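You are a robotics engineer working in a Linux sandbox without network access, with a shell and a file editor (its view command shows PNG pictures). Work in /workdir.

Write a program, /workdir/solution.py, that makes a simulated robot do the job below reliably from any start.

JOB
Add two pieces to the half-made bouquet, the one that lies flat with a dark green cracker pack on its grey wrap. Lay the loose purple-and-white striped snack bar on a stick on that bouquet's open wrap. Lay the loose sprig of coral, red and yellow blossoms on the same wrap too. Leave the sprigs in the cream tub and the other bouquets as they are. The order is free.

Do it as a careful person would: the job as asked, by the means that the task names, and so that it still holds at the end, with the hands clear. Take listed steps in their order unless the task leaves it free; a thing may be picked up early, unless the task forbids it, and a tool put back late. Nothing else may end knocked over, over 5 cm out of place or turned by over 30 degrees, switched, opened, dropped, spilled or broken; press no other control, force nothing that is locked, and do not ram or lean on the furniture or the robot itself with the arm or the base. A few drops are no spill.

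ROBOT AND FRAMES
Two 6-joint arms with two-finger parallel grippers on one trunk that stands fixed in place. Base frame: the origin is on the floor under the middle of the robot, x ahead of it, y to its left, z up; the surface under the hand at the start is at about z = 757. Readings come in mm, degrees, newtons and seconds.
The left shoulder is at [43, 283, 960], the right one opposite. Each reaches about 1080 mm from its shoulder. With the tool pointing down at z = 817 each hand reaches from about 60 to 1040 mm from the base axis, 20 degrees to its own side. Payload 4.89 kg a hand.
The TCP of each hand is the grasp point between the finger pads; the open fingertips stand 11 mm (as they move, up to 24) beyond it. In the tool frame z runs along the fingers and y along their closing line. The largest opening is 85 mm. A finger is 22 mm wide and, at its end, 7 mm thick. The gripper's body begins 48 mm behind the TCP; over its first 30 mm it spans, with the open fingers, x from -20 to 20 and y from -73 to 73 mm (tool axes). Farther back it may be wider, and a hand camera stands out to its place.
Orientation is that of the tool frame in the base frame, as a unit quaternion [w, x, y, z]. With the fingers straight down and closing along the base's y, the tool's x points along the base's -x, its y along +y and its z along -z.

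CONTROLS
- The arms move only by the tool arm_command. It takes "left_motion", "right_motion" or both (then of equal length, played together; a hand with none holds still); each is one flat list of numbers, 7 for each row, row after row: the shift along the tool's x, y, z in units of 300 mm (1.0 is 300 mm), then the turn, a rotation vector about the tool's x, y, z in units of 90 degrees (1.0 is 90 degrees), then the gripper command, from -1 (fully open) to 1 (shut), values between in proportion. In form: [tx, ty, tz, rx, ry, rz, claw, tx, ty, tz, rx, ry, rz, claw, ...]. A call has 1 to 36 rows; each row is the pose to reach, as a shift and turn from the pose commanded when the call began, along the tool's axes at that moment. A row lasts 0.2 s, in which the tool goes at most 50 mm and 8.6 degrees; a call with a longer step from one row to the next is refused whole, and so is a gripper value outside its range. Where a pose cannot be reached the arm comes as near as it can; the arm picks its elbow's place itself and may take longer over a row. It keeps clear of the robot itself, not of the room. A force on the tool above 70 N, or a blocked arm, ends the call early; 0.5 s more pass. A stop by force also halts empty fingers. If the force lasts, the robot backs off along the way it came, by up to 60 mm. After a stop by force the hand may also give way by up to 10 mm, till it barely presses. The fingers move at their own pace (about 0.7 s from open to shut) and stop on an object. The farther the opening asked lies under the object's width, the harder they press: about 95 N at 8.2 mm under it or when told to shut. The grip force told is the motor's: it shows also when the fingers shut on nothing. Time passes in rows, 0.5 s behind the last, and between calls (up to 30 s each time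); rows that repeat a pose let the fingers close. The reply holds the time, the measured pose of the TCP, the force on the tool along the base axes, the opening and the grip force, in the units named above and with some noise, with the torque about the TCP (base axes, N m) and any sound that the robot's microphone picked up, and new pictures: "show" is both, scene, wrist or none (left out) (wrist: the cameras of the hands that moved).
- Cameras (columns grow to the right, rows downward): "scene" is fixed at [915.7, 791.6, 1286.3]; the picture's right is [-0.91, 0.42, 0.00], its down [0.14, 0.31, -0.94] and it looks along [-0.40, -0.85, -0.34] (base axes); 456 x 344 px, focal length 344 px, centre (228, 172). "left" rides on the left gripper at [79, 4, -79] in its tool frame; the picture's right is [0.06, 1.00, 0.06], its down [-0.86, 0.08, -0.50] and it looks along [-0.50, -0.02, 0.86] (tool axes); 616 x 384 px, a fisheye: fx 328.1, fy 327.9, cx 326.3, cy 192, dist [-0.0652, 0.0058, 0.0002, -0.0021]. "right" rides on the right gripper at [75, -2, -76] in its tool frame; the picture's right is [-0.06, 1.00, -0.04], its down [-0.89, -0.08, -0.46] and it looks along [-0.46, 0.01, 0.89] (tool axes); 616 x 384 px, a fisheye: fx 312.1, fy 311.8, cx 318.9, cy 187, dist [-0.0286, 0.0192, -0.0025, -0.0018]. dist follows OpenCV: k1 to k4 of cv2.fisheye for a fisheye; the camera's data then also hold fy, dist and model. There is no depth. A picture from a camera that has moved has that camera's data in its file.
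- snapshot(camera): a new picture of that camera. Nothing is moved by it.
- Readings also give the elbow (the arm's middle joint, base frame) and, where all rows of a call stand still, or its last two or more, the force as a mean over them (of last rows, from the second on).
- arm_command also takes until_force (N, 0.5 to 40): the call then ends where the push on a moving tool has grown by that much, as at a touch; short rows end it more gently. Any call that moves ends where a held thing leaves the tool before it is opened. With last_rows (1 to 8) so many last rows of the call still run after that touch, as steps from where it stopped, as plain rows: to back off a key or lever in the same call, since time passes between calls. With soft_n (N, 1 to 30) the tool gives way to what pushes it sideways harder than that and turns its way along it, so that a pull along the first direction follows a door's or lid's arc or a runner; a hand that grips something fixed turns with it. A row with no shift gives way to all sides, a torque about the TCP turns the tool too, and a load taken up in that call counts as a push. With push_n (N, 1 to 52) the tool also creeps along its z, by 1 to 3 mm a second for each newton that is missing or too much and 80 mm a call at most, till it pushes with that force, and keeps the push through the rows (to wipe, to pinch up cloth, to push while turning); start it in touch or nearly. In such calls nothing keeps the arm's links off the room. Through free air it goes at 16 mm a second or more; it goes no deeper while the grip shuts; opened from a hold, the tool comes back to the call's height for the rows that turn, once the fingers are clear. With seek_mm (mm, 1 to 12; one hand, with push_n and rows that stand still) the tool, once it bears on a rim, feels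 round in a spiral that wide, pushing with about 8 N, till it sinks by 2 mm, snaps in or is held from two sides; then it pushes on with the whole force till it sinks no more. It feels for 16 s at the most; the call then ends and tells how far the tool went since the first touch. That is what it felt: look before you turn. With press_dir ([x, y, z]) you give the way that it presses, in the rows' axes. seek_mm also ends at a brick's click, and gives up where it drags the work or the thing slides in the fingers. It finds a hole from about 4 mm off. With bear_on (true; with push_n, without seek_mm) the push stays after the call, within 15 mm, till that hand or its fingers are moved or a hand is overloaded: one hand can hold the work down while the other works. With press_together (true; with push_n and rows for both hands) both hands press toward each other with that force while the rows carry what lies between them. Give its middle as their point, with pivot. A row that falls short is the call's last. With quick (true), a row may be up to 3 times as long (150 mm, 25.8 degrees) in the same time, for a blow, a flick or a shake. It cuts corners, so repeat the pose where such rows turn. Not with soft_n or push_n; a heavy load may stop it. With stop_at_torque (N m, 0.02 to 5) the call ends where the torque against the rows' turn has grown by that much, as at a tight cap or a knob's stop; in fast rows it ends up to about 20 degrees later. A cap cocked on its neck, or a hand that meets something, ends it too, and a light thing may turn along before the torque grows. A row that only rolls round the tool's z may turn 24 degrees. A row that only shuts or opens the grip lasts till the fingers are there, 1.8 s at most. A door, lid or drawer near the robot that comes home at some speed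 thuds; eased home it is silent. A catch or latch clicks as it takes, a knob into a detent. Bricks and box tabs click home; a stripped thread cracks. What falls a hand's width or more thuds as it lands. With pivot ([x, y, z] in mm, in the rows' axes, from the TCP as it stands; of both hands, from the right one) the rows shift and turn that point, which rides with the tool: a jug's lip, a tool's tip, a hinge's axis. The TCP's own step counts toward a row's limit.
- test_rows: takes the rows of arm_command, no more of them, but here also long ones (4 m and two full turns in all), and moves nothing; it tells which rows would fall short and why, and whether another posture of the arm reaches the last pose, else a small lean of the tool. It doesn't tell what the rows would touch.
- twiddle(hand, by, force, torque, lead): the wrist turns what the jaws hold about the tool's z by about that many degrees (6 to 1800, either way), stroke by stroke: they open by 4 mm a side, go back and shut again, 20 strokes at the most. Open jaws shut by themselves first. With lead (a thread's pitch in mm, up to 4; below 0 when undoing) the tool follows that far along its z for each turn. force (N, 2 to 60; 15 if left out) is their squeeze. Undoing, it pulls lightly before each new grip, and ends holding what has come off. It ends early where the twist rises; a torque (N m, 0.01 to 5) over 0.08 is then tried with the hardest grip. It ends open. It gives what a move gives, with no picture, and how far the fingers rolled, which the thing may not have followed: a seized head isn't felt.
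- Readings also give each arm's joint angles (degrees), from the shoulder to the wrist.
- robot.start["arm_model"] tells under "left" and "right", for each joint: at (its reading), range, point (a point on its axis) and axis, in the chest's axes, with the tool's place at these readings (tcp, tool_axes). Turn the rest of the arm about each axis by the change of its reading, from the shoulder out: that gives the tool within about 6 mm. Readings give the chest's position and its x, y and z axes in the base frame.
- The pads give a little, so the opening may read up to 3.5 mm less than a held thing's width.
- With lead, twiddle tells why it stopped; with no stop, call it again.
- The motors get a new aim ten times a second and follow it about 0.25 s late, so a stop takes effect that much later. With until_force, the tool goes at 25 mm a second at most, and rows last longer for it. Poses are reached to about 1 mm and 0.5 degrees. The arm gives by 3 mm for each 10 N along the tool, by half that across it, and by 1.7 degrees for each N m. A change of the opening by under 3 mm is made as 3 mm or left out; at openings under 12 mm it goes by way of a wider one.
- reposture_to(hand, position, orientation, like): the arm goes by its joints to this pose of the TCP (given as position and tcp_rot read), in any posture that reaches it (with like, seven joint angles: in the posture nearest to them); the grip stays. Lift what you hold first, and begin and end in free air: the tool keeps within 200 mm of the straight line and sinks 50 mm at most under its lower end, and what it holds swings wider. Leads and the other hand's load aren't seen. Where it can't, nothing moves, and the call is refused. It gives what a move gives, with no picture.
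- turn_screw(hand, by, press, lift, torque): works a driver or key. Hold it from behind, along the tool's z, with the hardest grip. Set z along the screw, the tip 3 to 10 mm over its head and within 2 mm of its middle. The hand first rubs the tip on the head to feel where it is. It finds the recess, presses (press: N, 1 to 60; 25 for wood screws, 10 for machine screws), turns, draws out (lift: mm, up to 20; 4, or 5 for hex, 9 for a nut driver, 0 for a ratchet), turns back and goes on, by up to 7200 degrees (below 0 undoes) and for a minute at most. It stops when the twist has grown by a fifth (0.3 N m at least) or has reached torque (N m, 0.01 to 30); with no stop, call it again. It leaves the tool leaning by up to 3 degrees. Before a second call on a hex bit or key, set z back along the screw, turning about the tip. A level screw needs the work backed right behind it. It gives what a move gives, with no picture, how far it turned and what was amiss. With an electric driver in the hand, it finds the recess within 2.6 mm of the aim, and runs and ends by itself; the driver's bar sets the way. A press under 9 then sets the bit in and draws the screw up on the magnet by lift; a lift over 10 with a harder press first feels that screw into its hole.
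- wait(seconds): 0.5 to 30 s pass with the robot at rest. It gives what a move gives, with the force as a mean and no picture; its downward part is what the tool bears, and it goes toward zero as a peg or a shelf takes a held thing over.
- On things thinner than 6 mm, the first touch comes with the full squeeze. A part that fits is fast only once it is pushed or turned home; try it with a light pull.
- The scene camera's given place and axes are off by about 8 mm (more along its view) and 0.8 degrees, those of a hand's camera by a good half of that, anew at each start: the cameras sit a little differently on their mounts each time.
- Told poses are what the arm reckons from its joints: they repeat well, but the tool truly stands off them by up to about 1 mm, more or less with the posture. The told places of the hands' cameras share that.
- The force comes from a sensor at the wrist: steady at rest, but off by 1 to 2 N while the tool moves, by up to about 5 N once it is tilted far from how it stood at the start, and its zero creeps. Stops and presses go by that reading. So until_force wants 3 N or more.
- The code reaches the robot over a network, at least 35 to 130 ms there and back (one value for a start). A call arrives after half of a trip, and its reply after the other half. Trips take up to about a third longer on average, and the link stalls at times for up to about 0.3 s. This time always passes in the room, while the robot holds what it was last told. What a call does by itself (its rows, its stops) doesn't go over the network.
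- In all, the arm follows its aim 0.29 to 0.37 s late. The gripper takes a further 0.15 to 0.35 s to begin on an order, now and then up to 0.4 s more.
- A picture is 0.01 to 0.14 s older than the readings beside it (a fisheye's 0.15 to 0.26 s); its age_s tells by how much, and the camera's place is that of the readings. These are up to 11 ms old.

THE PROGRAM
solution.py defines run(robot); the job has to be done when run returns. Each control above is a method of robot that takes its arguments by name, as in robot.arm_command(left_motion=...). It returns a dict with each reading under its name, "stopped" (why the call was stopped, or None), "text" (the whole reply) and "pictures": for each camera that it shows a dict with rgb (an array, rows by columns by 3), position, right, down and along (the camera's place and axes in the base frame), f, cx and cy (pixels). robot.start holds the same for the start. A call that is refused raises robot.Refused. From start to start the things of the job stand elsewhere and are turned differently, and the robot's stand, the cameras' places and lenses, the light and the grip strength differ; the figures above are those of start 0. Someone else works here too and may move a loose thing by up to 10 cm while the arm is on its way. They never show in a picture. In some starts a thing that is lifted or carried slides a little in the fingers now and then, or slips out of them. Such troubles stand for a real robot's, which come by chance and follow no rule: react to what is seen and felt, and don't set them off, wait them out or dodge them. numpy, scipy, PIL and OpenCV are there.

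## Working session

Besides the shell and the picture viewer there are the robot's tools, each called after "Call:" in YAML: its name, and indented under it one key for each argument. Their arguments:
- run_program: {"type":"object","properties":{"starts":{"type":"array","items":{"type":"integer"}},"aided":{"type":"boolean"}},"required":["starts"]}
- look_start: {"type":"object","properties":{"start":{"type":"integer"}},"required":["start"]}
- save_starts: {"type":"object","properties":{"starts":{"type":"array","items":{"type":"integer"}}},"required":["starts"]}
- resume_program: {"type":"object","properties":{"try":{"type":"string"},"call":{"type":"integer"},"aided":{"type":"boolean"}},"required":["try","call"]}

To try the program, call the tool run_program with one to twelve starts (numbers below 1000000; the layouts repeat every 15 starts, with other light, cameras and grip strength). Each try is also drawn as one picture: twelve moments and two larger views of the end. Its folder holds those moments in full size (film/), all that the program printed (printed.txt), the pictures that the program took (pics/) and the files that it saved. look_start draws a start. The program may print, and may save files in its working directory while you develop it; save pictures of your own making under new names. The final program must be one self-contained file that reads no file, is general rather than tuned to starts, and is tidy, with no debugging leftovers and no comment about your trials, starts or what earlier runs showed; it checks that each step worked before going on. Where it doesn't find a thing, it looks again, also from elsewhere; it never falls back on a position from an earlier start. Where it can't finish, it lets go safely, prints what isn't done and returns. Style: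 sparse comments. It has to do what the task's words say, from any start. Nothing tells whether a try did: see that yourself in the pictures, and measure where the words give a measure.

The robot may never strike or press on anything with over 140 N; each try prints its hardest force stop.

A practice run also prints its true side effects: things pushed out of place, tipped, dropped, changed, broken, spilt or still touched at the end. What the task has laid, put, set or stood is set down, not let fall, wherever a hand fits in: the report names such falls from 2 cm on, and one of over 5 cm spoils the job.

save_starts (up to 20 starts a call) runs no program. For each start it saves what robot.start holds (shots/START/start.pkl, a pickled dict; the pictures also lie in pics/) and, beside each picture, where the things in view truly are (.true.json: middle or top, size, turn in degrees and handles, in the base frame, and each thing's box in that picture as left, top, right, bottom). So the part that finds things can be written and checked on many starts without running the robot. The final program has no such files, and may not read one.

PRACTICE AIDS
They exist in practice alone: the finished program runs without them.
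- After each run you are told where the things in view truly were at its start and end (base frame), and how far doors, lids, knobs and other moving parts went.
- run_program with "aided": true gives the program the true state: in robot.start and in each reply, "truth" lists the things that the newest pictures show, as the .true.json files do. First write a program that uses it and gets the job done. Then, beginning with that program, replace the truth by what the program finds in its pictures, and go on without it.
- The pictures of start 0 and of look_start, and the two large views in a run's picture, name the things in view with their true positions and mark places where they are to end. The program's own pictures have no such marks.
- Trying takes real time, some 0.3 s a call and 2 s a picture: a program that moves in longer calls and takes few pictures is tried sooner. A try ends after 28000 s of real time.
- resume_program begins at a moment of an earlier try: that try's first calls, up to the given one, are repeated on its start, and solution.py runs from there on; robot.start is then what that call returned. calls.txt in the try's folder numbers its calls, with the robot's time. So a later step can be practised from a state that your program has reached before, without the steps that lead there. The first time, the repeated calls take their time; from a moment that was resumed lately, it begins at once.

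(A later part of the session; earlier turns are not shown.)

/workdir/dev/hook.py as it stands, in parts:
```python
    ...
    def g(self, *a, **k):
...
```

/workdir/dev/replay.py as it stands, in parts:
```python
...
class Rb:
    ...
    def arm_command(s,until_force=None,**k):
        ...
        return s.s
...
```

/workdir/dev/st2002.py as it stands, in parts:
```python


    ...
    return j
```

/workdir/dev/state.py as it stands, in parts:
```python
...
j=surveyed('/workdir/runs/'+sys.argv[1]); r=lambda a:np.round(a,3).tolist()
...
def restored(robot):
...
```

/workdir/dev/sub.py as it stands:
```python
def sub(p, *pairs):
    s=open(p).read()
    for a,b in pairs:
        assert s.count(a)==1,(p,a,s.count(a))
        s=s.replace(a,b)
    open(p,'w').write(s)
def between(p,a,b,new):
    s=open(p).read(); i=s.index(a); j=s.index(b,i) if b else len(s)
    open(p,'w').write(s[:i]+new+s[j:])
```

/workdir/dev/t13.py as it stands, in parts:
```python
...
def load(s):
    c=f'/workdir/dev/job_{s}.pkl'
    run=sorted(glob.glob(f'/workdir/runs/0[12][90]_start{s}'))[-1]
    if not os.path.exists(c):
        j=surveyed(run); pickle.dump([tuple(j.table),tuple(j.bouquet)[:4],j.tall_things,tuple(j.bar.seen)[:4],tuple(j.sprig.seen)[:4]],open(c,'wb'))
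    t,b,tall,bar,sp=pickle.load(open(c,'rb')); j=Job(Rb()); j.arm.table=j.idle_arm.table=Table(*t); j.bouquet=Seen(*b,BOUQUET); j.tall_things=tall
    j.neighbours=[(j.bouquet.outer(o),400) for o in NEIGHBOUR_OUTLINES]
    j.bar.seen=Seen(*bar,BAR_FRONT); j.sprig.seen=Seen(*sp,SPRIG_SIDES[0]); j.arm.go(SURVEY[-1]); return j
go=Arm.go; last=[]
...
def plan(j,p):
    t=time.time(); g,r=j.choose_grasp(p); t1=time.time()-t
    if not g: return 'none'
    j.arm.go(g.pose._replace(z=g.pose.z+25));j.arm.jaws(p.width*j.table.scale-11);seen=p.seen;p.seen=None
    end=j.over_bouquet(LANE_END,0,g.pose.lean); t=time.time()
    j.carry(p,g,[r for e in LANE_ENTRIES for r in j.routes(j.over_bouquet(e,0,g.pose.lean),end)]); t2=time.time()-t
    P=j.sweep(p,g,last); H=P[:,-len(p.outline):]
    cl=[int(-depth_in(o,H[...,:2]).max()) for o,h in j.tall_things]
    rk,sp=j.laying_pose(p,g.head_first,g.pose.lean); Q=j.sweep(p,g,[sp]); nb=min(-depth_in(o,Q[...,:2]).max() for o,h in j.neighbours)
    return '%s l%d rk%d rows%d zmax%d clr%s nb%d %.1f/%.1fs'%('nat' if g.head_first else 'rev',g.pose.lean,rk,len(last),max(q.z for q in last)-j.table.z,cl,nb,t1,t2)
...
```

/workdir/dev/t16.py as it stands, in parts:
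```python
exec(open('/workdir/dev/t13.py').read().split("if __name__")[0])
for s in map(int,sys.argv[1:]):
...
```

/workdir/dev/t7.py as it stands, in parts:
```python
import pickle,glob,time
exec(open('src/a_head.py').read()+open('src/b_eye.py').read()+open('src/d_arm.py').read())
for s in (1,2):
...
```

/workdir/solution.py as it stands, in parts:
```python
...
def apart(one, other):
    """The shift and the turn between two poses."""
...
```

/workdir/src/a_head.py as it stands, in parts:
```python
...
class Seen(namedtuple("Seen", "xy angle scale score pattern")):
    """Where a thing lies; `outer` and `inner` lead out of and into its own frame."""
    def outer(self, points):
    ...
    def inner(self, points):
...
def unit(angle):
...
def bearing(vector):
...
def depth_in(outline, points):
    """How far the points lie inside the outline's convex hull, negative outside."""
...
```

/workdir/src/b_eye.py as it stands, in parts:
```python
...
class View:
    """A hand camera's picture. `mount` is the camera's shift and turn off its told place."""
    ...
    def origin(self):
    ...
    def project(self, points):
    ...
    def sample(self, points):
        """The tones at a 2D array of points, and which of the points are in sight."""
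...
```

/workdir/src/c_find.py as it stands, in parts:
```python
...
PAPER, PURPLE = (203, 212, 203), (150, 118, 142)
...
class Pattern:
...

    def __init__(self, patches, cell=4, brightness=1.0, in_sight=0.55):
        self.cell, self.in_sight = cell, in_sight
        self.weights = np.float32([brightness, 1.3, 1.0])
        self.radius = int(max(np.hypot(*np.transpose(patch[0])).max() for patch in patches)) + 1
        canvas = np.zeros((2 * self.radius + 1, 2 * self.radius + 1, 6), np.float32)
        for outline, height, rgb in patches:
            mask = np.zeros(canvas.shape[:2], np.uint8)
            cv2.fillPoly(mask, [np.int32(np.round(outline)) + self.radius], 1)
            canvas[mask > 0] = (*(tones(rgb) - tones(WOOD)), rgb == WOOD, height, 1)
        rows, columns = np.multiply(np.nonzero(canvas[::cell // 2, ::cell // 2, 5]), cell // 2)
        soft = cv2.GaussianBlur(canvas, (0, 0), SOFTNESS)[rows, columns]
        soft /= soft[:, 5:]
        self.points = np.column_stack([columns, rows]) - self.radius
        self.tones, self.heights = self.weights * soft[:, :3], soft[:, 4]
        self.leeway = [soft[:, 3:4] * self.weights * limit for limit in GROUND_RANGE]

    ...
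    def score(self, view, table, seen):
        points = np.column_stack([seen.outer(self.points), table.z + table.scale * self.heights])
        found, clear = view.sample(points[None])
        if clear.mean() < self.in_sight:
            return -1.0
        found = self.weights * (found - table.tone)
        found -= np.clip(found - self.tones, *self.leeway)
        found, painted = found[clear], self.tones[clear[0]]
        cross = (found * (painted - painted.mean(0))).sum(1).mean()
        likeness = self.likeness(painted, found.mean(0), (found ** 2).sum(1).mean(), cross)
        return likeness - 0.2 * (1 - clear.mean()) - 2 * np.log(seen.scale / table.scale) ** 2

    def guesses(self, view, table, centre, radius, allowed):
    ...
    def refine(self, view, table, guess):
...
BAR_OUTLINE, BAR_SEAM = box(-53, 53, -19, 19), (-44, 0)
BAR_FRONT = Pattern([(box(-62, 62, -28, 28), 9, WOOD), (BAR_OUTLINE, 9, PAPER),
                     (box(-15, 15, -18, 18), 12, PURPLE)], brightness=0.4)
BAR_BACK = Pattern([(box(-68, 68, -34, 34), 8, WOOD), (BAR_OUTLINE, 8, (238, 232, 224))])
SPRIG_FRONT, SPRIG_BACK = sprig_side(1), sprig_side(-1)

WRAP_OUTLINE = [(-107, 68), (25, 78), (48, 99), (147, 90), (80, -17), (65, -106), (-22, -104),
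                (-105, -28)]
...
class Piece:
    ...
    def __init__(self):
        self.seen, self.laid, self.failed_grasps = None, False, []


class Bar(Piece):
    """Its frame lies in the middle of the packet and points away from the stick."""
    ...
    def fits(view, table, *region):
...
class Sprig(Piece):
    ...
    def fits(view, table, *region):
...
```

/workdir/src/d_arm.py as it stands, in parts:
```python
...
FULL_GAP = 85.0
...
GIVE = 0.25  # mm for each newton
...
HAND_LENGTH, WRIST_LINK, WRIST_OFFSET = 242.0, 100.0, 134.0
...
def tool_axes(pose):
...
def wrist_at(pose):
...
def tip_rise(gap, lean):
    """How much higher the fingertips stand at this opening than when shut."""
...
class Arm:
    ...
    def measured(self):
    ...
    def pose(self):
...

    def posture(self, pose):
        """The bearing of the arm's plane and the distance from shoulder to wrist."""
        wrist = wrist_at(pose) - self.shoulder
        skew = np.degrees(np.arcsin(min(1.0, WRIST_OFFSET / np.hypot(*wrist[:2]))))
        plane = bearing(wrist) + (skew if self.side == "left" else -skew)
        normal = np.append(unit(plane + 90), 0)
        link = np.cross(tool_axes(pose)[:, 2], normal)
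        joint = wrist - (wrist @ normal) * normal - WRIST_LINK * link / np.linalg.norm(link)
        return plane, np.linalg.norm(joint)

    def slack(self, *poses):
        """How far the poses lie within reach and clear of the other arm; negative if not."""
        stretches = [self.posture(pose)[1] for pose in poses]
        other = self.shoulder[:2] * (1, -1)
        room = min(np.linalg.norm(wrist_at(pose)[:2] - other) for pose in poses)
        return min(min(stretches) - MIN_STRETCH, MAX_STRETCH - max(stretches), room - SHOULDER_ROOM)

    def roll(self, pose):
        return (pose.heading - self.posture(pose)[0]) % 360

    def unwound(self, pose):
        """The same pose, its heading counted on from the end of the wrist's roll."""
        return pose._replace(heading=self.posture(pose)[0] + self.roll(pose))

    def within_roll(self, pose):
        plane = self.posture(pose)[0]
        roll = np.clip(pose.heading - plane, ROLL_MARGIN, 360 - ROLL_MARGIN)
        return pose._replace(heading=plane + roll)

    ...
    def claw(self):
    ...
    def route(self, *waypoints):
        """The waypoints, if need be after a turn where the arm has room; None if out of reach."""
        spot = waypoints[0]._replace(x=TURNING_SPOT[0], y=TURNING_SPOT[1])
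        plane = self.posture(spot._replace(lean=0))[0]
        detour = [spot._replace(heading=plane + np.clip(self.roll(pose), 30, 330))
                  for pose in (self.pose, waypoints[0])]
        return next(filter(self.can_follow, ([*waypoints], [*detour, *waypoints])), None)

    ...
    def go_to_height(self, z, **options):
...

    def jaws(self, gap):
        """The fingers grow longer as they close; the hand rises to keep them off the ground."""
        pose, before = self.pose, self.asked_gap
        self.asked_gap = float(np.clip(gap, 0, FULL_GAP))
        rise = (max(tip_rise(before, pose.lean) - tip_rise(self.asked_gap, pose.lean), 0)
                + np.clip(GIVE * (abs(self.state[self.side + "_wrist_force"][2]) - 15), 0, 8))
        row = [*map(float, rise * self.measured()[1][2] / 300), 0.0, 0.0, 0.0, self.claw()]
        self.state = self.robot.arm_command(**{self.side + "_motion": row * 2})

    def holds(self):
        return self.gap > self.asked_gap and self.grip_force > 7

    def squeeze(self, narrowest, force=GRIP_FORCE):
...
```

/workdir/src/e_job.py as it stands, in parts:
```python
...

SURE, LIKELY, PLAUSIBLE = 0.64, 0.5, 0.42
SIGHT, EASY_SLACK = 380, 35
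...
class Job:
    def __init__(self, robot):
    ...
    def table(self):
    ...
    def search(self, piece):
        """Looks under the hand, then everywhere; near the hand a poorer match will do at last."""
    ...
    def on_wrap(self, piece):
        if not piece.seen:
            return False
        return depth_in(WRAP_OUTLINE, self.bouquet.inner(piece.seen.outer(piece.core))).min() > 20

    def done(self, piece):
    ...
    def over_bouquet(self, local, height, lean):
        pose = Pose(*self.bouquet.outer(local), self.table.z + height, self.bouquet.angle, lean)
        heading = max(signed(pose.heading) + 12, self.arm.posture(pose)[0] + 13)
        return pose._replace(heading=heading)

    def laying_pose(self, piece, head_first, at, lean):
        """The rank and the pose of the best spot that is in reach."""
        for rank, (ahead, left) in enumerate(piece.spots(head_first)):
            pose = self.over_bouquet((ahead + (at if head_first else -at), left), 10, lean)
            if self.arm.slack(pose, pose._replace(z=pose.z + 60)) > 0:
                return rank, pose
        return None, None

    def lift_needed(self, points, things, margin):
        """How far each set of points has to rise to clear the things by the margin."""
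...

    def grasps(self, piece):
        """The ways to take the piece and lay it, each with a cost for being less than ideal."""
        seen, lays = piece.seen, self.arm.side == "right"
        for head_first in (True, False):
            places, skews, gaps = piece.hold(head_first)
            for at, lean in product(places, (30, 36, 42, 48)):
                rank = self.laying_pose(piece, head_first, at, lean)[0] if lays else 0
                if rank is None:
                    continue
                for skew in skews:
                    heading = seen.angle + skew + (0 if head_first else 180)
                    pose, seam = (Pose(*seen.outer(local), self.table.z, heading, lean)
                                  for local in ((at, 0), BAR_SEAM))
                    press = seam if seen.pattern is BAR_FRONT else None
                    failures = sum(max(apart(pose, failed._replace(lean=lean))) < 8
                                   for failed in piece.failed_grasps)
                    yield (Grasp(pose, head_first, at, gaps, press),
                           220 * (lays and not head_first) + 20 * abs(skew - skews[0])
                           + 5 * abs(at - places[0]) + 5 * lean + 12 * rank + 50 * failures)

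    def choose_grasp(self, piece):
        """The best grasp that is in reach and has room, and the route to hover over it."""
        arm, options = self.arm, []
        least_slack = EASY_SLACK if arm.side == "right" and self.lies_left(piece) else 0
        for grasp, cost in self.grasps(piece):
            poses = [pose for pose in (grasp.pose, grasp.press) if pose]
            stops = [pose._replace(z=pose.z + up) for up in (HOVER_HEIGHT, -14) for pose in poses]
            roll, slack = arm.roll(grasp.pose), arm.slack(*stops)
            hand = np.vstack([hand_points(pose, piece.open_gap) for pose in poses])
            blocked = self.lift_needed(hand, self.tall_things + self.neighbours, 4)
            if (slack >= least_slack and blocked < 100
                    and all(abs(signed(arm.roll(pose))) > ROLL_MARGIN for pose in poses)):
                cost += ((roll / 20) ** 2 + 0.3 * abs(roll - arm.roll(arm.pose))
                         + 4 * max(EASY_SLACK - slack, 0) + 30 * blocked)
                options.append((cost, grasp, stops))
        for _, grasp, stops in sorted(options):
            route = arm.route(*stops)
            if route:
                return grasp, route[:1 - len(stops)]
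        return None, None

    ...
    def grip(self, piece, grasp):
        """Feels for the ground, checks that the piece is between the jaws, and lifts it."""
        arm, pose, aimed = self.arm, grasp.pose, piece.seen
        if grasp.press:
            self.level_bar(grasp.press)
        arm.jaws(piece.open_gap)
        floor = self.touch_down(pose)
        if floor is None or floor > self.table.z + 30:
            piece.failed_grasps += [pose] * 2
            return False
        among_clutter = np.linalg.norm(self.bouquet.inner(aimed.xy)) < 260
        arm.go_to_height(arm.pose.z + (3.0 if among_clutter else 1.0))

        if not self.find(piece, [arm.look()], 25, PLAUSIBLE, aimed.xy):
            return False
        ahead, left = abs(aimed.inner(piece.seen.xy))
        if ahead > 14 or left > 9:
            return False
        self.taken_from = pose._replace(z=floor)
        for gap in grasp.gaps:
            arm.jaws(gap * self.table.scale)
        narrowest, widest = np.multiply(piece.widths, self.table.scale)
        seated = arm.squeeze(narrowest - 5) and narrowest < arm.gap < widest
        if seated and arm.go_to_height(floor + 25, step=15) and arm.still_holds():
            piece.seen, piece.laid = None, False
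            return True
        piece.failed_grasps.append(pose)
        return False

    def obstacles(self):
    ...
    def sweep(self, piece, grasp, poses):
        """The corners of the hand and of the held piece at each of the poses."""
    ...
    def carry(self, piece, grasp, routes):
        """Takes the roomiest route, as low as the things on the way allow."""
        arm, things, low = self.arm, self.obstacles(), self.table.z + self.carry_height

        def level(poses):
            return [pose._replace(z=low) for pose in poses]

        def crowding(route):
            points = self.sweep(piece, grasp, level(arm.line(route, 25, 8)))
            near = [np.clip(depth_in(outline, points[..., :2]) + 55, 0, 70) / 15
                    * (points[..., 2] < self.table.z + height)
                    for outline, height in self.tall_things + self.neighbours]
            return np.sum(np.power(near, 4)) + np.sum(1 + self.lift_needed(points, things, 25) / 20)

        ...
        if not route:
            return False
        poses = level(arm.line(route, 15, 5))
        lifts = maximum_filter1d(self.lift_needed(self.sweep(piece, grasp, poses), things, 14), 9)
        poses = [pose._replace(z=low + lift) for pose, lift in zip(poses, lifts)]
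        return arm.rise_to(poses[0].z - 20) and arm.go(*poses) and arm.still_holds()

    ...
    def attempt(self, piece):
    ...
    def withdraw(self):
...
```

View /workdir/t.png

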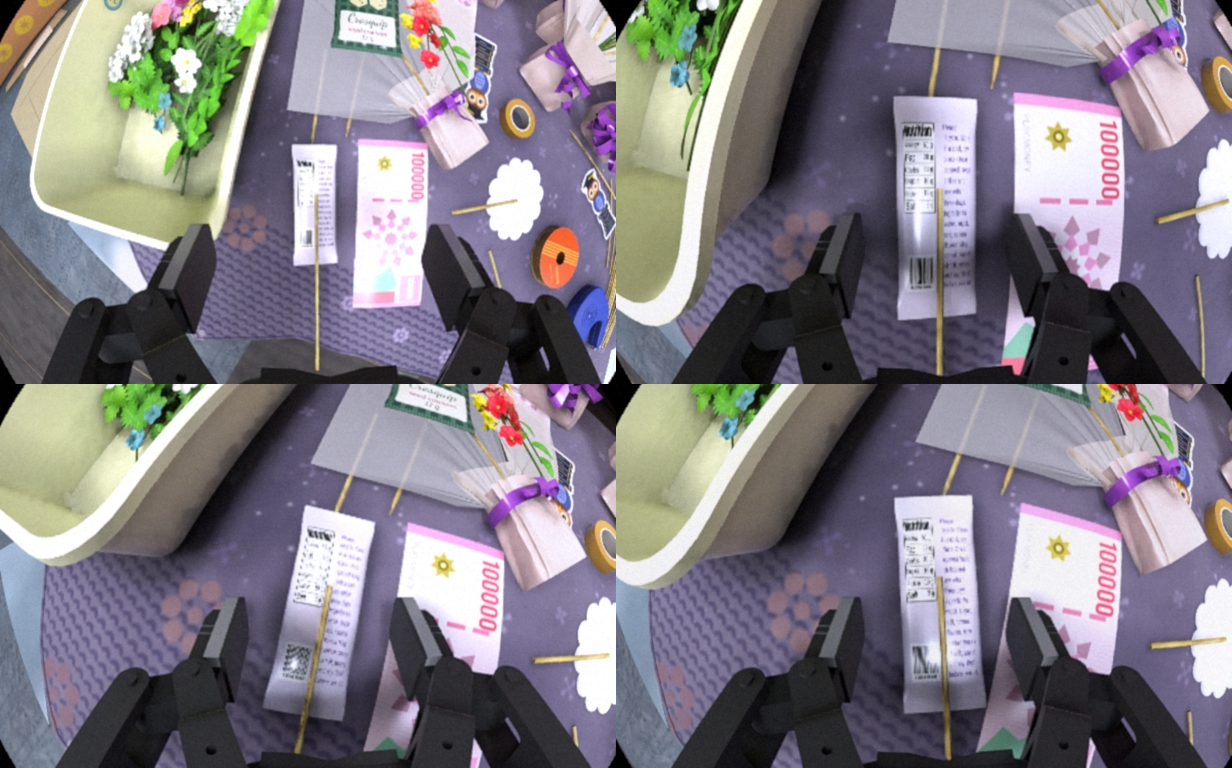

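```bash
cd /workdir && cat > /tmp/e3.py <<'EOF'
exec(open('dev/sub.py').read())
between('src/d_arm.py','    def posture(self, pose):','    def slack(self','''    def plane(self, pose):
        """The bearing of the upright plane in which the arm lies."""
        wrist = wrist_at(pose) - self.shoulder
        skew = np.degrees(np.arcsin(min(1.0, WRIST_OFFSET / np.hypot(*wrist[:2]))))
        return bearing(wrist) + (skew if self.side == "left" else -skew)

    def wrist_links(self, pose):
        """The wrist, and the two links that lead from it to the forearm."""
        wrist, normal = wrist_at(pose), np.append(unit(self.plane(pose) + 90), 0)
        back = np.cross(normal, tool_axes(pose)[:, 2])
        return (wrist, WRIST_LINK * back / np.linalg.norm(back),
                (self.shoulder - wrist) @ normal * normal)

    def wrist_points(self, pose):
        """The underside of the wrist's housings, which hang low when the hand leans forward."""
        wrist, back, aside = self.wrist_links(pose)
        centres = wrist + back + [back / 2, aside / 2, aside]
        return np.vstack(centres[:, None] + list(product((-35, 35), (-35, 35), (-45,))))

''')
sub('src/d_arm.py',('[self.posture(pose)[1] for pose in poses]','[np.linalg.norm(sum(self.wrist_links(pose)) - self.shoulder) for pose in poses]'),
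('(pose.heading - self.posture(pose)[0]) % 360','(pose.heading - self.plane(pose)) % 360'),
('heading=self.posture(pose)[0] + self.roll(pose)','heading=self.plane(pose) + self.roll(pose)'),
('plane = self.posture(pose)[0]','plane = self.plane(pose)'),
('self.posture(spot._replace(lean=0))[0]','self.plane(spot._replace(lean=0))'))
sub('src/e_job.py',('self.arm.posture(pose)[0] + 13','self.arm.plane(pose) + 13'),
('''            if self.arm.slack(pose, pose._replace(z=pose.z + 60)) > 0:
''','''            if self.arm.slack(pose, pose._replace(z=pose.z + 60)) > 0 and not self.wrist_lift(pose):
'''),
('''    def grasps(self, piece):
''','''    def wrist_lift(self, pose):
        return self.lift_needed(self.arm.wrist_points(pose), self.tall_things, 8)

    def grasps(self, piece):
'''),
('''            if (slack >= least_slack and blocked < 100
''','''            if (slack >= least_slack and blocked < 100 and not any(map(self.wrist_lift, poses))
'''),
('''        among_clutter = np.linalg.norm(self.bouquet.inner(aimed.xy)) < 260
        arm.go_to_height(arm.pose.z + (3.0 if among_clutter else 1.0))
''','''        over_wrap = depth_in(WRAP_OUTLINE, self.bouquet.inner(pose[:2])) > -20
        arm.go_to_height(arm.pose.z + (2.5 if over_wrap else 1.0))
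'''),
('''        lifts = maximum_filter1d(self.lift_needed(self.sweep(piece, grasp, poses), things, 14), 9)
''','''        lifts = self.lift_needed(self.sweep(piece, grasp, poses), things, 14)
        lifts = maximum_filter1d(np.maximum(lifts, [self.wrist_lift(pose) for pose in poses]), 9)
'''))
sub('dev/t13.py',('SPRIG_SIDES[0]','SPRIG_FRONT'),('p.width*j.table.scale-11','g.gaps[-1]*j.table.scale-7'),('j.laying_pose(p,g.head_first,g.pose.lean)','j.laying_pose(p,g.head_first,g.at,g.pose.lean)'))
EOF
python3 /tmp/e3.py; awk 'length>100{print FILENAME": "FNR}' src/*.py; python3 dev/t13.py 0 1 2 3 4 5 6 7 > /tmp/a.txt & python3 dev/t13.py 8 9 10 11 12 13 14; wait; cat /tmp/a.txt; python3 -c "
import numpy as np
try: print(np.max([], (0,-1), initial=0))
except Exception as e: print('ERR',e)"; cat dev/state.py; grep -n "2[67].\.. s" runs/036_start2003/calls.txt | tr '\n' ';'
```

```text
8 none | nat l30 rk0 rows34 zmax69 clr[44, 50] nb19 0.1/0.5s
9 rev l48 rk7 rows27 zmax127 clr[13, -5] nb45 0.1/0.5s | rev l48 rk9 rows24 zmax69 clr[49, 41] nb58 0.1/0.4s
10 nat l30 rk0 rows23 zmax69 clr[47, 34] nb40 0.1/0.5s | rev l30 rk0 rows29 zmax69 clr[76, 46] nb25 0.1/0.4s
11 nat l30 rk0 rows24 zmax69 clr[24, 24] nb32 0.1/0.5s | nat l30 rk0 rows35 zmax69 clr[58, 53] nb21 0.1/0.5s
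12 rev l36 rk0 rows18 zmax69 clr[25, 32] nb23 0.1/0.4s | nat l30 rk0 rows17 zmax69 clr[40, 36] nb20 0.1/0.4s
13 nat l30 rk0 rows40 zmax69 clr[37, 28] nb36 0.1/0.6s | nat l30 rk0 rows18 zmax69 clr[81, 46] nb26 0.1/0.4s
14 rev l30 rk0 rows28 zmax69 clr[49, 37] nb22 0.1/0.5s | nat l30 rk0 rows24 zmax69 clr[41, 49] nb18 0.1/0.4s
0 nat l30 rk0 rows35 zmax69 clr[31, 32] nb38 0.1/0.5s | rev l30 rk0 rows37 zmax69 clr[58, 40] nb24 0.1/0.5s
1 nat l30 rk0 rows32 zmax69 clr[41, 23] nb28 0.1/0.5s | nat l30 rk0 rows11 zmax69 clr[40, 44] nb17 0.1/0.4s
2 rev l30 rk2 rows27 zmax127 clr[31, 27] nb31 0.1/0.5s | nat l36 rk0 rows18 zmax69 clr[49, 57] nb40 0.1/0.4s
3 nat l30 rk0 rows18 zmax69 clr[32, 42] nb38 0.1/0.5s | nat l30 rk0 rows40 zmax69 clr[61, 54] nb27 0.1/0.5s
4 nat l30 rk0 rows25 zmax69 clr[20, 39] nb30 0.1/0.5s | nat l30 rk0 rows12 zmax69 clr[80, 50] nb20 0.1/0.4s
5 none | nat l30 rk0 rows14 zmax69 clr[63, 42] nb21 0.1/0.4s
6 nat l36 rk0 rows23 zmax69 clr[37, 26] nb46 0.1/0.5s | rev l30 rk0 rows27 zmax69 clr[50, 52] nb25 0.1/0.4s
7 rev l30 rk0 rows21 zmax69 clr[39, 46] nb25 0.1/0.5s | nat l30 rk2 rows31 zmax69 clr[91, 55] nb36 0.1/0.4s
ERR duplicate value in 'axis'
# prints a snippet that rebuilds the Job state of a run: python3 dev/state.py RUN
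exec(open('/workdir/dev/replay.py').read())
j=surveyed('/workdir/runs/'+sys.argv[1]); r=lambda a:np.round(a,3).tolist()
print(f'''

def restored(robot):
    j = Job(robot); j.arm.mount[:] = {r(j.arm.mount)}
    j.arm.table = Table({j.table.z:.2f}, np.float32({r(j.table.tone)}), {j.table.scale:.3f})
    j.bouquet = Seen(np.array({r(j.bouquet.xy)}), {j.bouquet.angle:.2f}, {j.bouquet.scale:.3f}, 1, BOUQUET)
    j.tall_things = [(np.array(o), h) for o, h in {[(r(o),float(h)) for o,h in j.tall_things]}]
    j.neighbours = [(j.bouquet.outer(o), 400) for o in NEIGHBOUR_OUTLINES]
    return j
''')
171:171 260.3 s arm_command;172:172 264.4 s arm_command;173:173 266.3 s arm_command;174:174 267.8 s arm_command;175:175 268.8 s arm_command;176:176 270.7 s arm_command;177:177 271.8 s arm_command;178:178 273.2 s arm_command;179:179 274.3 s arm_command;180:180 275.6 s arm_command;181:181 277.1 s arm_command;182:182 277.1 s test_rows;183:183 278.4 s arm_command;184:184 279.4 s wait;185:185 279.5 s snapshot;
```

```bash
cd /workdir && python3 - <<'EOF'
exec(open('dev/sub.py').read())
between('src/e_job.py','        lifts = [(self.table.z + height + margin','    def wrist_lift','''        lifts = np.zeros(points.shape[:-1])
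        for outline, height in things:
            near = depth_in(outline, points[..., :2]) > -margin
            lifts = np.maximum(lifts, near * (self.table.z + height + margin - points[..., 2]))
        return lifts.max(-1)

''')
EOF
python3 dev/state.py 036_start2003 > dev/st2003.py; cat src/*.py dev/hook.py dev/st2003.py > solution.py; cat >> solution.py <<'EOF'
def run(robot):
    job = restored(robot); piece = job.bar
    for _ in range(5):
        if not (piece.seen or job.search(piece)) or job.done(piece): break
        job.attempt(piece)
    job.withdraw()
EOF
sed -n 168,181p runs/036_start2003/calls.txt | tr '\n' ';'; grep -n snapshot runs/036_start2003/calls.txt | sed -n 24,27p
```

```text
168 258.8 s wait;169 258.9 s snapshot;170 259.2 s test_rows;171 260.3 s arm_command;172 264.4 s arm_command;173 266.3 s arm_command;174 267.8 s arm_command;175 268.8 s arm_command;176 270.7 s arm_command;177 271.8 s arm_command;178 273.2 s arm_command;179 274.3 s arm_command;180 275.6 s arm_command;181 277.1 s arm_command;169:169 258.9 s snapshot
185:185 279.5 s snapshot
187:187 281.2 s snapshot
191:191 284.3 s snapshot
```

Call:
resume_program:
  try: "036_start2003"
  call: 185
  aided: true

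```text
start 2003: the program ran to its end; ended at 375 s after 77 calls; force stops 0; side effects: none; picture: runs/037_start2003/film.png
truly, at the start (base frame, mm): coconut bar on a stick middle [369.0, 329.0, 671.0], turned -59.0 degrees; half-made bouquet middle [901.0, -117.0, 684.0], turned -34.0 degrees; coral blossom sprig middle [325.0, 154.0, 677.0], turned 59.0 degrees; card trimming middle [597.0, -235.0, 666.0], turned 25.0 degrees; card trimming middle [603.0, -257.0, 666.0], turned -57.0 degrees; green film offcut middle [606.0, -263.0, 664.0], its own corners [[593.0, -243.0, 665.0], [594.0, -284.0, 664.0], [619.0, -284.0, 664.0], [618.0, -242.0, 664.0]], 100% lying open; card trimming middle [579.0, -244.0, 666.0], turned 61.0 degrees; sealed wafer carton middle [840.0, 356.0, 729.0], turned -114.0 degrees; card trimming middle [590.0, -269.0, 666.0], turned -26.0 degrees; card trimming middle [593.0, -286.0, 667.0], turned 10.0 degrees; pink play banknote middle [739.0, -192.0, 665.0], its own corners [[662.0, -190.0, 664.0], [685.0, -246.0, 664.0], [816.0, -193.0, 664.0], [793.0, -137.0, 664.0]], 100% lying open; beige film offcut middle [566.0, -266.0, 664.0], its own corners [[559.0, -253.0, 664.0], [560.0, -280.0, 664.0], [573.0, -280.0, 664.0], [572.0, -252.0, 664.0]], 100% lying open; orange carrying handle middle [467.0, -310.0, 726.0], turned to -0.0 degrees (shut 0.0, open 95.0); card trimming middle [578.0, -301.0, 666.0], turned -28.0 degrees; card trimming middle [600.0, -317.0, 667.0], turned -7.0 degrees; pink film offcut middle [566.0, -296.0, 664.0], its own corners [[561.0, -288.0, 664.0], [562.0, -304.0, 664.0], [572.0, -303.0, 664.0], [571.0, -288.0, 664.0]], 100% lying open
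truly, at the end (base frame, mm): coconut bar on a stick middle [683.0, -147.0, 666.0], turned 115.0 degrees; half-made bouquet middle [898.0, -113.0, 684.0], turned -34.0 degrees; coral blossom sprig middle [905.0, -168.0, 688.0], turned -157.0 degrees; lobed leaf sprig middle [773.0, -31.0, 721.0], turned -19.0 degrees; jasmine sprig middle [804.0, -12.0, 719.0], turned 12.0 degrees; lilac blossom sprig middle [804.0, 33.0, 712.0], turned -66.0 degrees; cream flower tub middle [767.0, 18.0, 706.0], turned -77.0 degrees; white blossom sprig middle [763.0, 47.0, 699.0], turned 47.0 degrees; long foliage bunch middle [772.0, -8.0, 683.0], turned -77.0 degrees; coconut bar bouquet middle [1066.0, -126.0, 815.0], turned -92.0 degrees; short skewer middle [810.0, -93.0, 665.0], turned -164.0 degrees; jasmine wafer bouquet middle [993.0, -271.0, 799.0], turned -117.0 degrees; short foliage bunch middle [792.0, 53.0, 679.0], turned -77.0 degrees; short skewer middle [835.0, -118.0, 665.0], turned -169.0 degrees; pink play banknote middle [739.0, -192.0, 665.0], its own corners [[662.0, -190.0, 664.0], [685.0, -246.0, 664.0], [816.0, -193.0, 664.0], [793.0, -137.0, 664.0]], 100% lying open; fanned money bouquet middle [1142.0, -130.0, 858.0], turned -96.0 degrees
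truly, parts that move: orange carrying handle turns from 0 (shut) to 95 (open) degrees: -0 at the start, -0 to -0 on the way, -0 at the end; craft case lid turns from 0 (shut) to 112 (open) degrees: -0 at the start, -0 to -0 on the way, -0 at the end; orange clasp turns from 0 (shut) to 80 (open) degrees: -0 at the start, -0 to -0 on the way, -0 at the end
barN bar(727 -125 a23 s0.92)B bar(729 -125 a23 s0.82)B aim(h23 l30 nat-14) touch0.1 bar(744 -122 a17 s0.50)B grip[t300 [ 717 -131  660   23   29] ] 60mm 0N => [-173   36]
bar(729 -125 a23 s0.79)B aim(h23 l30 nat-14) touch0.3 bar(745 -121 a17 s0.60)B grip[t318 [ 717 -130  660   23   29] ] 60mm 0N => [-171   36]
bar(727 -126 a23 s0.71)B bar(729 -125 a23 s0.78)B aim(h23 l30 nat-14) touch0.1 bar(743 -122 a17 s0.59)B grip[t337 [ 717 -131  660   23   29] ] 60mm 0N => [-173   35]
bar(729 -125 a23 s0.82)B aim(h23 l30 nat-14) touch-0.0 bar(743 -122 a18 s0.59)B grip[t354 [ 717 -131  661   23   30] ] 60mm 0N => [-173   36]
bar(729 -125 a23 s0.81)B aim(h23 l30 nat-14) touch0.1 bar(744 -122 a17 s0.51)B grip[t371 [ 717 -129  660   23   30] ] 60mm 0N => [-173   36]
```

```bash
cd /workdir && cat > dev/t21.py <<'EOF'
exec(open('/workdir/dev/replay.py').read())
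exec(open('/workdir/dev/st2003.py').read())
j=restored(Rb())
fs=sorted(glob.glob('runs/037_start2003/v*grip*.pkl'))[:2]+['runs/036_start2003/v29_grip.pkl']
ims=[]
for f in fs:
    d=pickle.load(open(f,'rb')); v=View(d['pic'],d['position'],d['axes'],d['gap'],j.arm.mount,j.table.z)
    s=Seen(np.array([729.,-125]),23,j.table.scale,0,BAR_BACK); p=BAR_BACK
    pts=np.column_stack([s.outer(p.points), j.table.z + j.table.scale * p.heights]); print(v.sample(pts[None])[1].mean(), v.origin[2]-j.table.z, v.picture['age_s'] if 'age_s' in v.picture else '')
    for lim in (0.55,0.35):
        p.in_sight=lim; r=p.refine(v,j.table,s); print('  ',lim,round(p.score(v,j.table,s),2),np.round(r.xy),round(r.angle),round(r.scale,2),round(r.score,2),[(np.round(q.xy),round(q.angle),round(q.score,2)) for q in Bar.fits(v,j.table,s.xy,25)], [(np.round(q.xy),q.angle) for q in p.guesses(v,j.table,s.xy,25,lambda p:True)])
    im=d['pic']['rgb'][...,::-1].copy(); im[v.clear==0]=im[v.clear==0]//2+(0,0,90)
    cv2.polylines(im,[np.int32(v.project(np.insert(s.outer(BAR_OUTLINE),2,j.table.z+7,axis=1)))],True,(0,255,0)); ims.append(im)
cv2.imwrite('t.png',np.hstack(ims[::2]))
EOF
python3 dev/t21.py
```

```text
0.9230103806228374 132.29377105058813 0.204
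   0.55 0.43 [ 744. -122.] 17 0.68 0.61 [(array([ 755., -142.]), 309, np.float64(0.26)), (array([ 744., -122.]), 17, np.float64(0.5))] [(array([ 729., -125.]), np.int64(24))]
   0.35 0.43 [ 744. -122.] 17 0.68 0.61 [(array([ 755., -142.]), 309, np.float64(0.26)), (array([ 744., -122.]), 17, np.float64(0.5))] [(array([ 729., -125.]), np.int64(24))]
0.9208477508650519 132.1041685317973 0.189
   0.55 0.61 [ 745. -122.] 18 0.71 0.73 [(array([ 728., -127.]), 383, np.float64(0.31)), (array([ 733., -125.]), 382, np.float64(0.53))] [(array([ 729., -125.]), np.int64(204))]
   0.35 0.61 [ 745. -122.] 18 0.71 0.73 [(array([ 728., -127.]), 383, np.float64(0.31)), (array([ 733., -125.]), 382, np.float64(0.53))] [(array([ 729., -125.]), np.int64(204))]
0.9351211072664359 134.7680316080348 0.19
   0.55 0.8 [ 730. -126.] 23 0.85 0.82 [(array([ 728., -127.]), 384, np.float64(0.44)), (array([ 730., -126.]), 23, np.float64(0.69))] [(array([ 729., -125.]), np.int64(24))]
   0.35 0.8 [ 730. -126.] 23 0.85 0.82 [(array([ 728., -127.]), 384, np.float64(0.44)), (array([ 730., -126.]), 23, np.float64(0.69))] [(array([ 729., -125.]), np.int64(24))]
```

View /workdir/t.png

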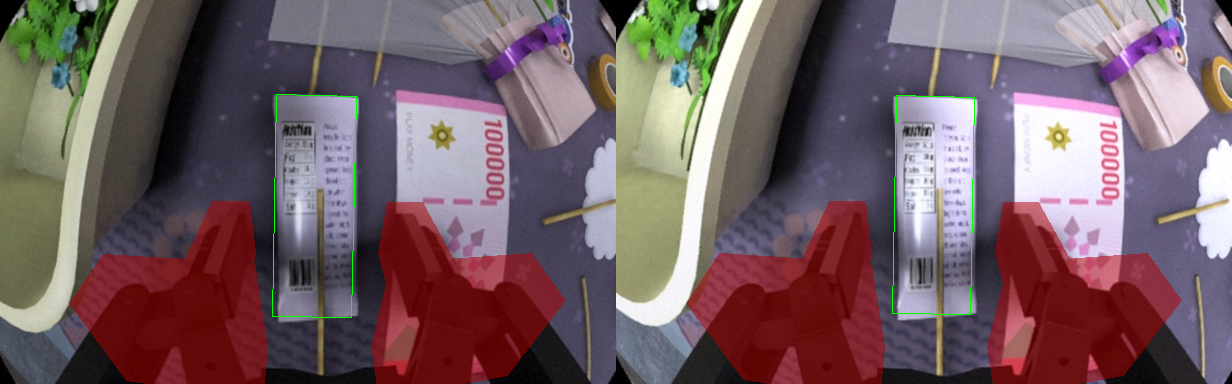

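```bash
cd /workdir && python3 - <<'EOF'
exec(open('dev/sub.py').read())
sub('src/c_find.py',
('''    def __init__(self, patches, cell=4, brightness=1.0, in_sight=0.55):
        self.cell, self.in_sight = cell, in_sight
''','''    def __init__(self, patches, cell=4, brightness=1.0, in_sight=0.55, stiffness=2):
        self.cell, self.in_sight, self.stiffness = cell, in_sight, stiffness
'''),
('''        return likeness - 0.2 * (1 - clear.mean()) - 2 * np.log(seen.scale / table.scale) ** 2
''','''        stretch = np.log(seen.scale / table.scale)
        return likeness - 0.2 * (1 - clear.mean()) - self.stiffness * stretch ** 2
'''),
('12, PURPLE)], brightness=0.4)','12, PURPLE)], brightness=0.4, stiffness=6)'),
('''(BAR_OUTLINE, 8, (238, 232, 224))])''','''(BAR_OUTLINE, 8, (238, 232, 224))],
                   stiffness=12)'''))
sub('src/e_job.py',
('SURE, LIKELY, PLAUSIBLE = 0.64, 0.5, 0.42','SURE, LIKELY, PLAUSIBLE, FAINT = 0.64, 0.5, 0.42, 0.25'),
('''        arm, pose, aimed = self.arm, grasp.pose, piece.seen
''','''        arm, pose, aimed = self.arm, grasp.pose, piece.seen
        piece.tried.append(pose)
'''),
('''            piece.failed_grasps += [pose] * 2
''','''            piece.tried.append(pose)
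'''),
('''        piece.failed_grasps.append(pose)
        return False
''','''        return False
'''),
('25, PLAUSIBLE, aimed.xy','25, FAINT, aimed.xy'),
('''                    failures = sum(max(apart(pose, failed._replace(lean=lean))) < 8
                                   for failed in piece.failed_grasps)
''','''                    failures = sum(max(apart(pose, tried._replace(lean=lean))) < 8
                                   for tried in piece.tried)
'''))
sub('src/c_find.py',('self.failed_grasps','self.tried'))
EOF
python3 dev/t21.py | grep -v 0.35\ ; cat src/*.py dev/hook.py dev/st2003.py > solution.py; cat >> solution.py <<'EOF'
def run(robot):
    job = restored(robot); piece = job.bar
    for _ in range(5):
        if not (piece.seen or job.search(piece)) or job.done(piece): break
        job.attempt(piece)
    job.withdraw()
EOF
```

```text
0.9230103806228374 132.29377105058813 0.204
   0.55 0.43 [ 731. -126.] 23 0.86 0.46 [(array([ 756., -143.]), 309, np.float64(0.25)), (array([ 731., -126.]), 23, np.float64(0.33))] [(array([ 729., -125.]), np.int64(24))]
0.9208477508650519 132.1041685317973 0.189
   0.55 0.61 [ 730. -126.] 22 0.86 0.63 [(array([ 728., -127.]), 383, np.float64(0.3)), (array([ 731., -126.]), 382, np.float64(0.5))] [(array([ 729., -125.]), np.int64(204))]
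0.9351211072664359 134.7680316080348 0.19
   0.55 0.8 [ 730. -126.] 23 0.87 0.81 [(array([ 728., -127.]), 383, np.float64(0.44)), (array([ 730., -126.]), 23, np.float64(0.68))] [(array([ 729., -125.]), np.int64(24))]
```

Call:
resume_program:
  try: "036_start2003"
  call: 185
  aided: true

```text
start 2003: the program ran to its end; ended at 448 s after 133 calls; force stops 0; side effects: card scrap tipped; card scrap was pushed out of place; picture: runs/038_start2003/film.png
truly, at the start (base frame, mm): coconut bar on a stick middle [369.0, 329.0, 671.0], turned -59.0 degrees; half-made bouquet middle [901.0, -117.0, 684.0], turned -34.0 degrees; coral blossom sprig middle [325.0, 154.0, 677.0], turned 59.0 degrees; card trimming middle [597.0, -235.0, 666.0], turned 25.0 degrees; card trimming middle [603.0, -257.0, 666.0], turned -57.0 degrees; green film offcut middle [606.0, -263.0, 664.0], its own corners [[593.0, -243.0, 665.0], [594.0, -284.0, 664.0], [619.0, -284.0, 664.0], [618.0, -242.0, 664.0]], 100% lying open; card trimming middle [579.0, -244.0, 666.0], turned 61.0 degrees; sealed wafer carton middle [840.0, 356.0, 729.0], turned -114.0 degrees; card trimming middle [590.0, -269.0, 666.0], turned -26.0 degrees; card trimming middle [593.0, -286.0, 667.0], turned 10.0 degrees; pink play banknote middle [739.0, -192.0, 665.0], its own corners [[662.0, -190.0, 664.0], [685.0, -246.0, 664.0], [816.0, -193.0, 664.0], [793.0, -137.0, 664.0]], 100% lying open; beige film offcut middle [566.0, -266.0, 664.0], its own corners [[559.0, -253.0, 664.0], [560.0, -280.0, 664.0], [573.0, -280.0, 664.0], [572.0, -252.0, 664.0]], 100% lying open; orange carrying handle middle [467.0, -310.0, 726.0], turned to -0.0 degrees (shut 0.0, open 95.0); card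 trimming middle [578.0, -301.0, 666.0], turned -28.0 degrees; card trimming middle [600.0, -317.0, 667.0], turned -7.0 degrees; pink film offcut middle [566.0, -296.0, 664.0], its own corners [[561.0, -288.0, 664.0], [562.0, -304.0, 664.0], [572.0, -303.0, 664.0], [571.0, -288.0, 664.0]], 100% lying open
truly, at the end (base frame, mm): coconut bar on a stick middle [876.0, -114.0, 689.0], turned -64.0 degrees; half-made bouquet middle [898.0, -114.0, 684.0], turned -34.0 degrees; coral blossom sprig middle [905.0, -168.0, 687.0], turned -158.0 degrees; jasmine sprig middle [805.0, -10.0, 719.0], turned 12.0 degrees; lobed leaf sprig middle [765.0, -27.0, 714.0], turned -6.0 degrees; lilac blossom sprig middle [806.0, 35.0, 712.0], turned -67.0 degrees; cream flower tub middle [768.0, 20.0, 706.0], turned -78.0 degrees; white blossom sprig middle [765.0, 50.0, 699.0], turned 46.0 degrees; long foliage bunch middle [773.0, -6.0, 683.0], turned -78.0 degrees; coconut bar bouquet middle [1067.0, -126.0, 815.0], turned -92.0 degrees; short skewer middle [810.0, -93.0, 665.0], turned -164.0 degrees; jasmine wafer bouquet middle [993.0, -271.0, 799.0], turned -117.0 degrees; short foliage bunch middle [793.0, 55.0, 679.0], turned -78.0 degrees; short skewer middle [835.0, -118.0, 665.0], turned -169.0 degrees; pink play banknote middle [739.0, -192.0, 665.0], its own corners [[662.0, -191.0, 664.0], [685.0, -247.0, 664.0], [816.0, -193.0, 664.0], [792.0, -137.0, 664.0]], 100% lying open; cream wafer bouquet middle [1064.0, -303.0, 806.0], turned -93.0 degrees
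truly, parts that move: orange carrying handle turns from 0 (shut) to 95 (open) degrees: -0 at the start, -0 to -0 on the way, -0 at the end
barN bar(728 -125 a23 s0.77)B bar(729 -125 a23 s0.81)B aim(h23 l30 nat-14) touch0.1 bar(731 -125 a22 s0.47)B grip[t306 [ 716 -129  672   23   30] ] 22mm 3N => [-188   35]
bar(728 -125 a23 s0.79)B aim(h23 l36 nat0) touch0.3 bar(730 -124 a21 s0.32)B grip[t329 [ 728 -125  690   23   35]  the held thing left the tool;] 25mm 0N => [-189   36]
bar(726 -124 a22 s0.91)B aim(h22 l36 nat0) touch0.1 bar(729 -123 a20 s0.43)B grip 35mm 29N bring[t353 [ 823 -141  734   25   35]  the held thing left the tool;] 18mm 0N => -
bar(748 -124 a32 s0.74) bar(749 -125 a31 s0.89) aim(h43 l36 nat0) touch7.2 touch0.6 bar(748 -123 a31 s0.45) grip 37mm 24N bring[t385 [ 816 -142  733   25   35]  the held thing left the tool;] 31mm 0N => -
barN bar(726 -160 a26 s0.92) bar(727 -160 a28 s0.97) aim(h28 l30 nat0) touch7.3 touch0.6 bar(726 -162 a28 s0.52) grip 35mm 39N bq(899 -112 a13 s0.38) bring 35mm 39N downF41 downF18 bar(920 -91 a26 s1.01) bq(898 -113 a14 s0.47) => [30 17]
```

```bash
cd /workdir && python3 - <<'EOF'
exec(open('dev/sub.py').read())
between('src/d_arm.py','    def jaws(self, gap):','    def holds(self):','''    def jaws(self, gap):
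        """The fingers grow longer as they close; the hand first rises to keep them off the ground."""
        lean, gap = self.pose.lean, np.clip(gap, 0, FULL_GAP)
        rise = (max(tip_rise(self.asked_gap, lean) - tip_rise(gap, lean), 0)
                + np.clip(GIVE * (abs(self.state[self.side + "_wrist_force"][2]) - 15), 0, 8))
        row = [*map(float, rise * self.measured()[1][2] / 300), 0.0, 0.0, 0.0]
        rows = [*row, self.claw()]
        self.asked_gap = gap
        rows += [*row, self.claw()] * 2
        self.state = self.robot.arm_command(**{self.side + "_motion": rows})

''')
sub('src/d_arm.py',('"""The fingers grow longer as they close; the hand first rises to keep them off the ground."""','"""Closing fingers grow longer, so the hand first rises to keep them off the ground."""'))
import pickle,glob,numpy as np,cv2
fs=sorted(glob.glob('runs/038_start2003/v*.pkl')); print([f[-14:-4] for f in fs])
ims=[pickle.load(open(f,'rb'))['pic']['rgb'][...,::-1] for f in fs if 'search' in f]
print(len(ims)); cv2.imwrite('t.png',np.vstack([np.hstack(ims[1:3]),np.hstack(ims[3:5])]))
EOF
```

```text
['v01_search', 'v02_search', '03/v03_aim', '3/v04_grip', '03/v05_aim', '3/v06_grip', '03/v07_aim', '3/v08_grip', 'v09_search', '03/v10_aim', '3/v11_grip', 'v12_search', 'v13_search', '03/v14_aim', '3/v15_grip', '/v16_bring', '17_inspect']
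5
```

View /workdir/t.png

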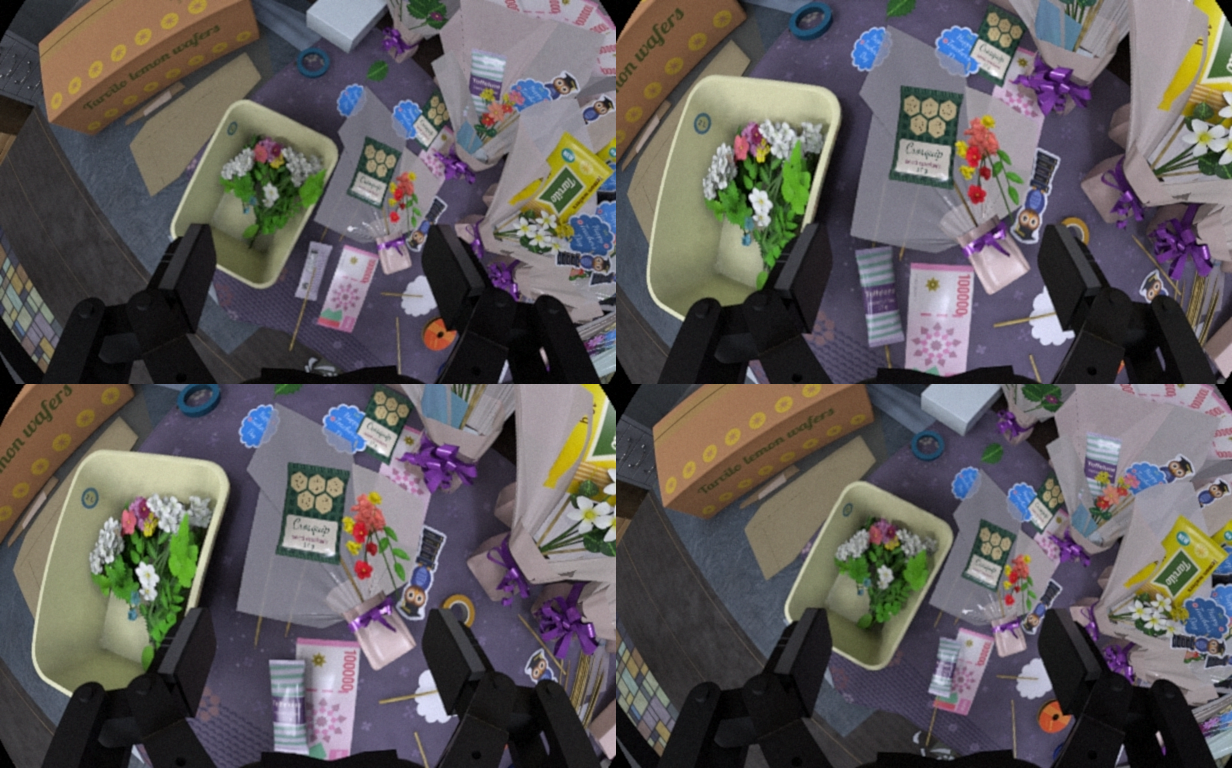

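```bash
cd /workdir && cat src/*.py dev/hook.py dev/st2002.py > solution.py; cat >> solution.py <<'EOF'
def run(robot):
    job = restored(robot); piece = job.sprig
    for _ in range(5):
        if not (piece.seen or job.search(piece)) or job.done(piece): break
        job.attempt(piece)
    job.withdraw()
EOF
```

```text
(no output)
```

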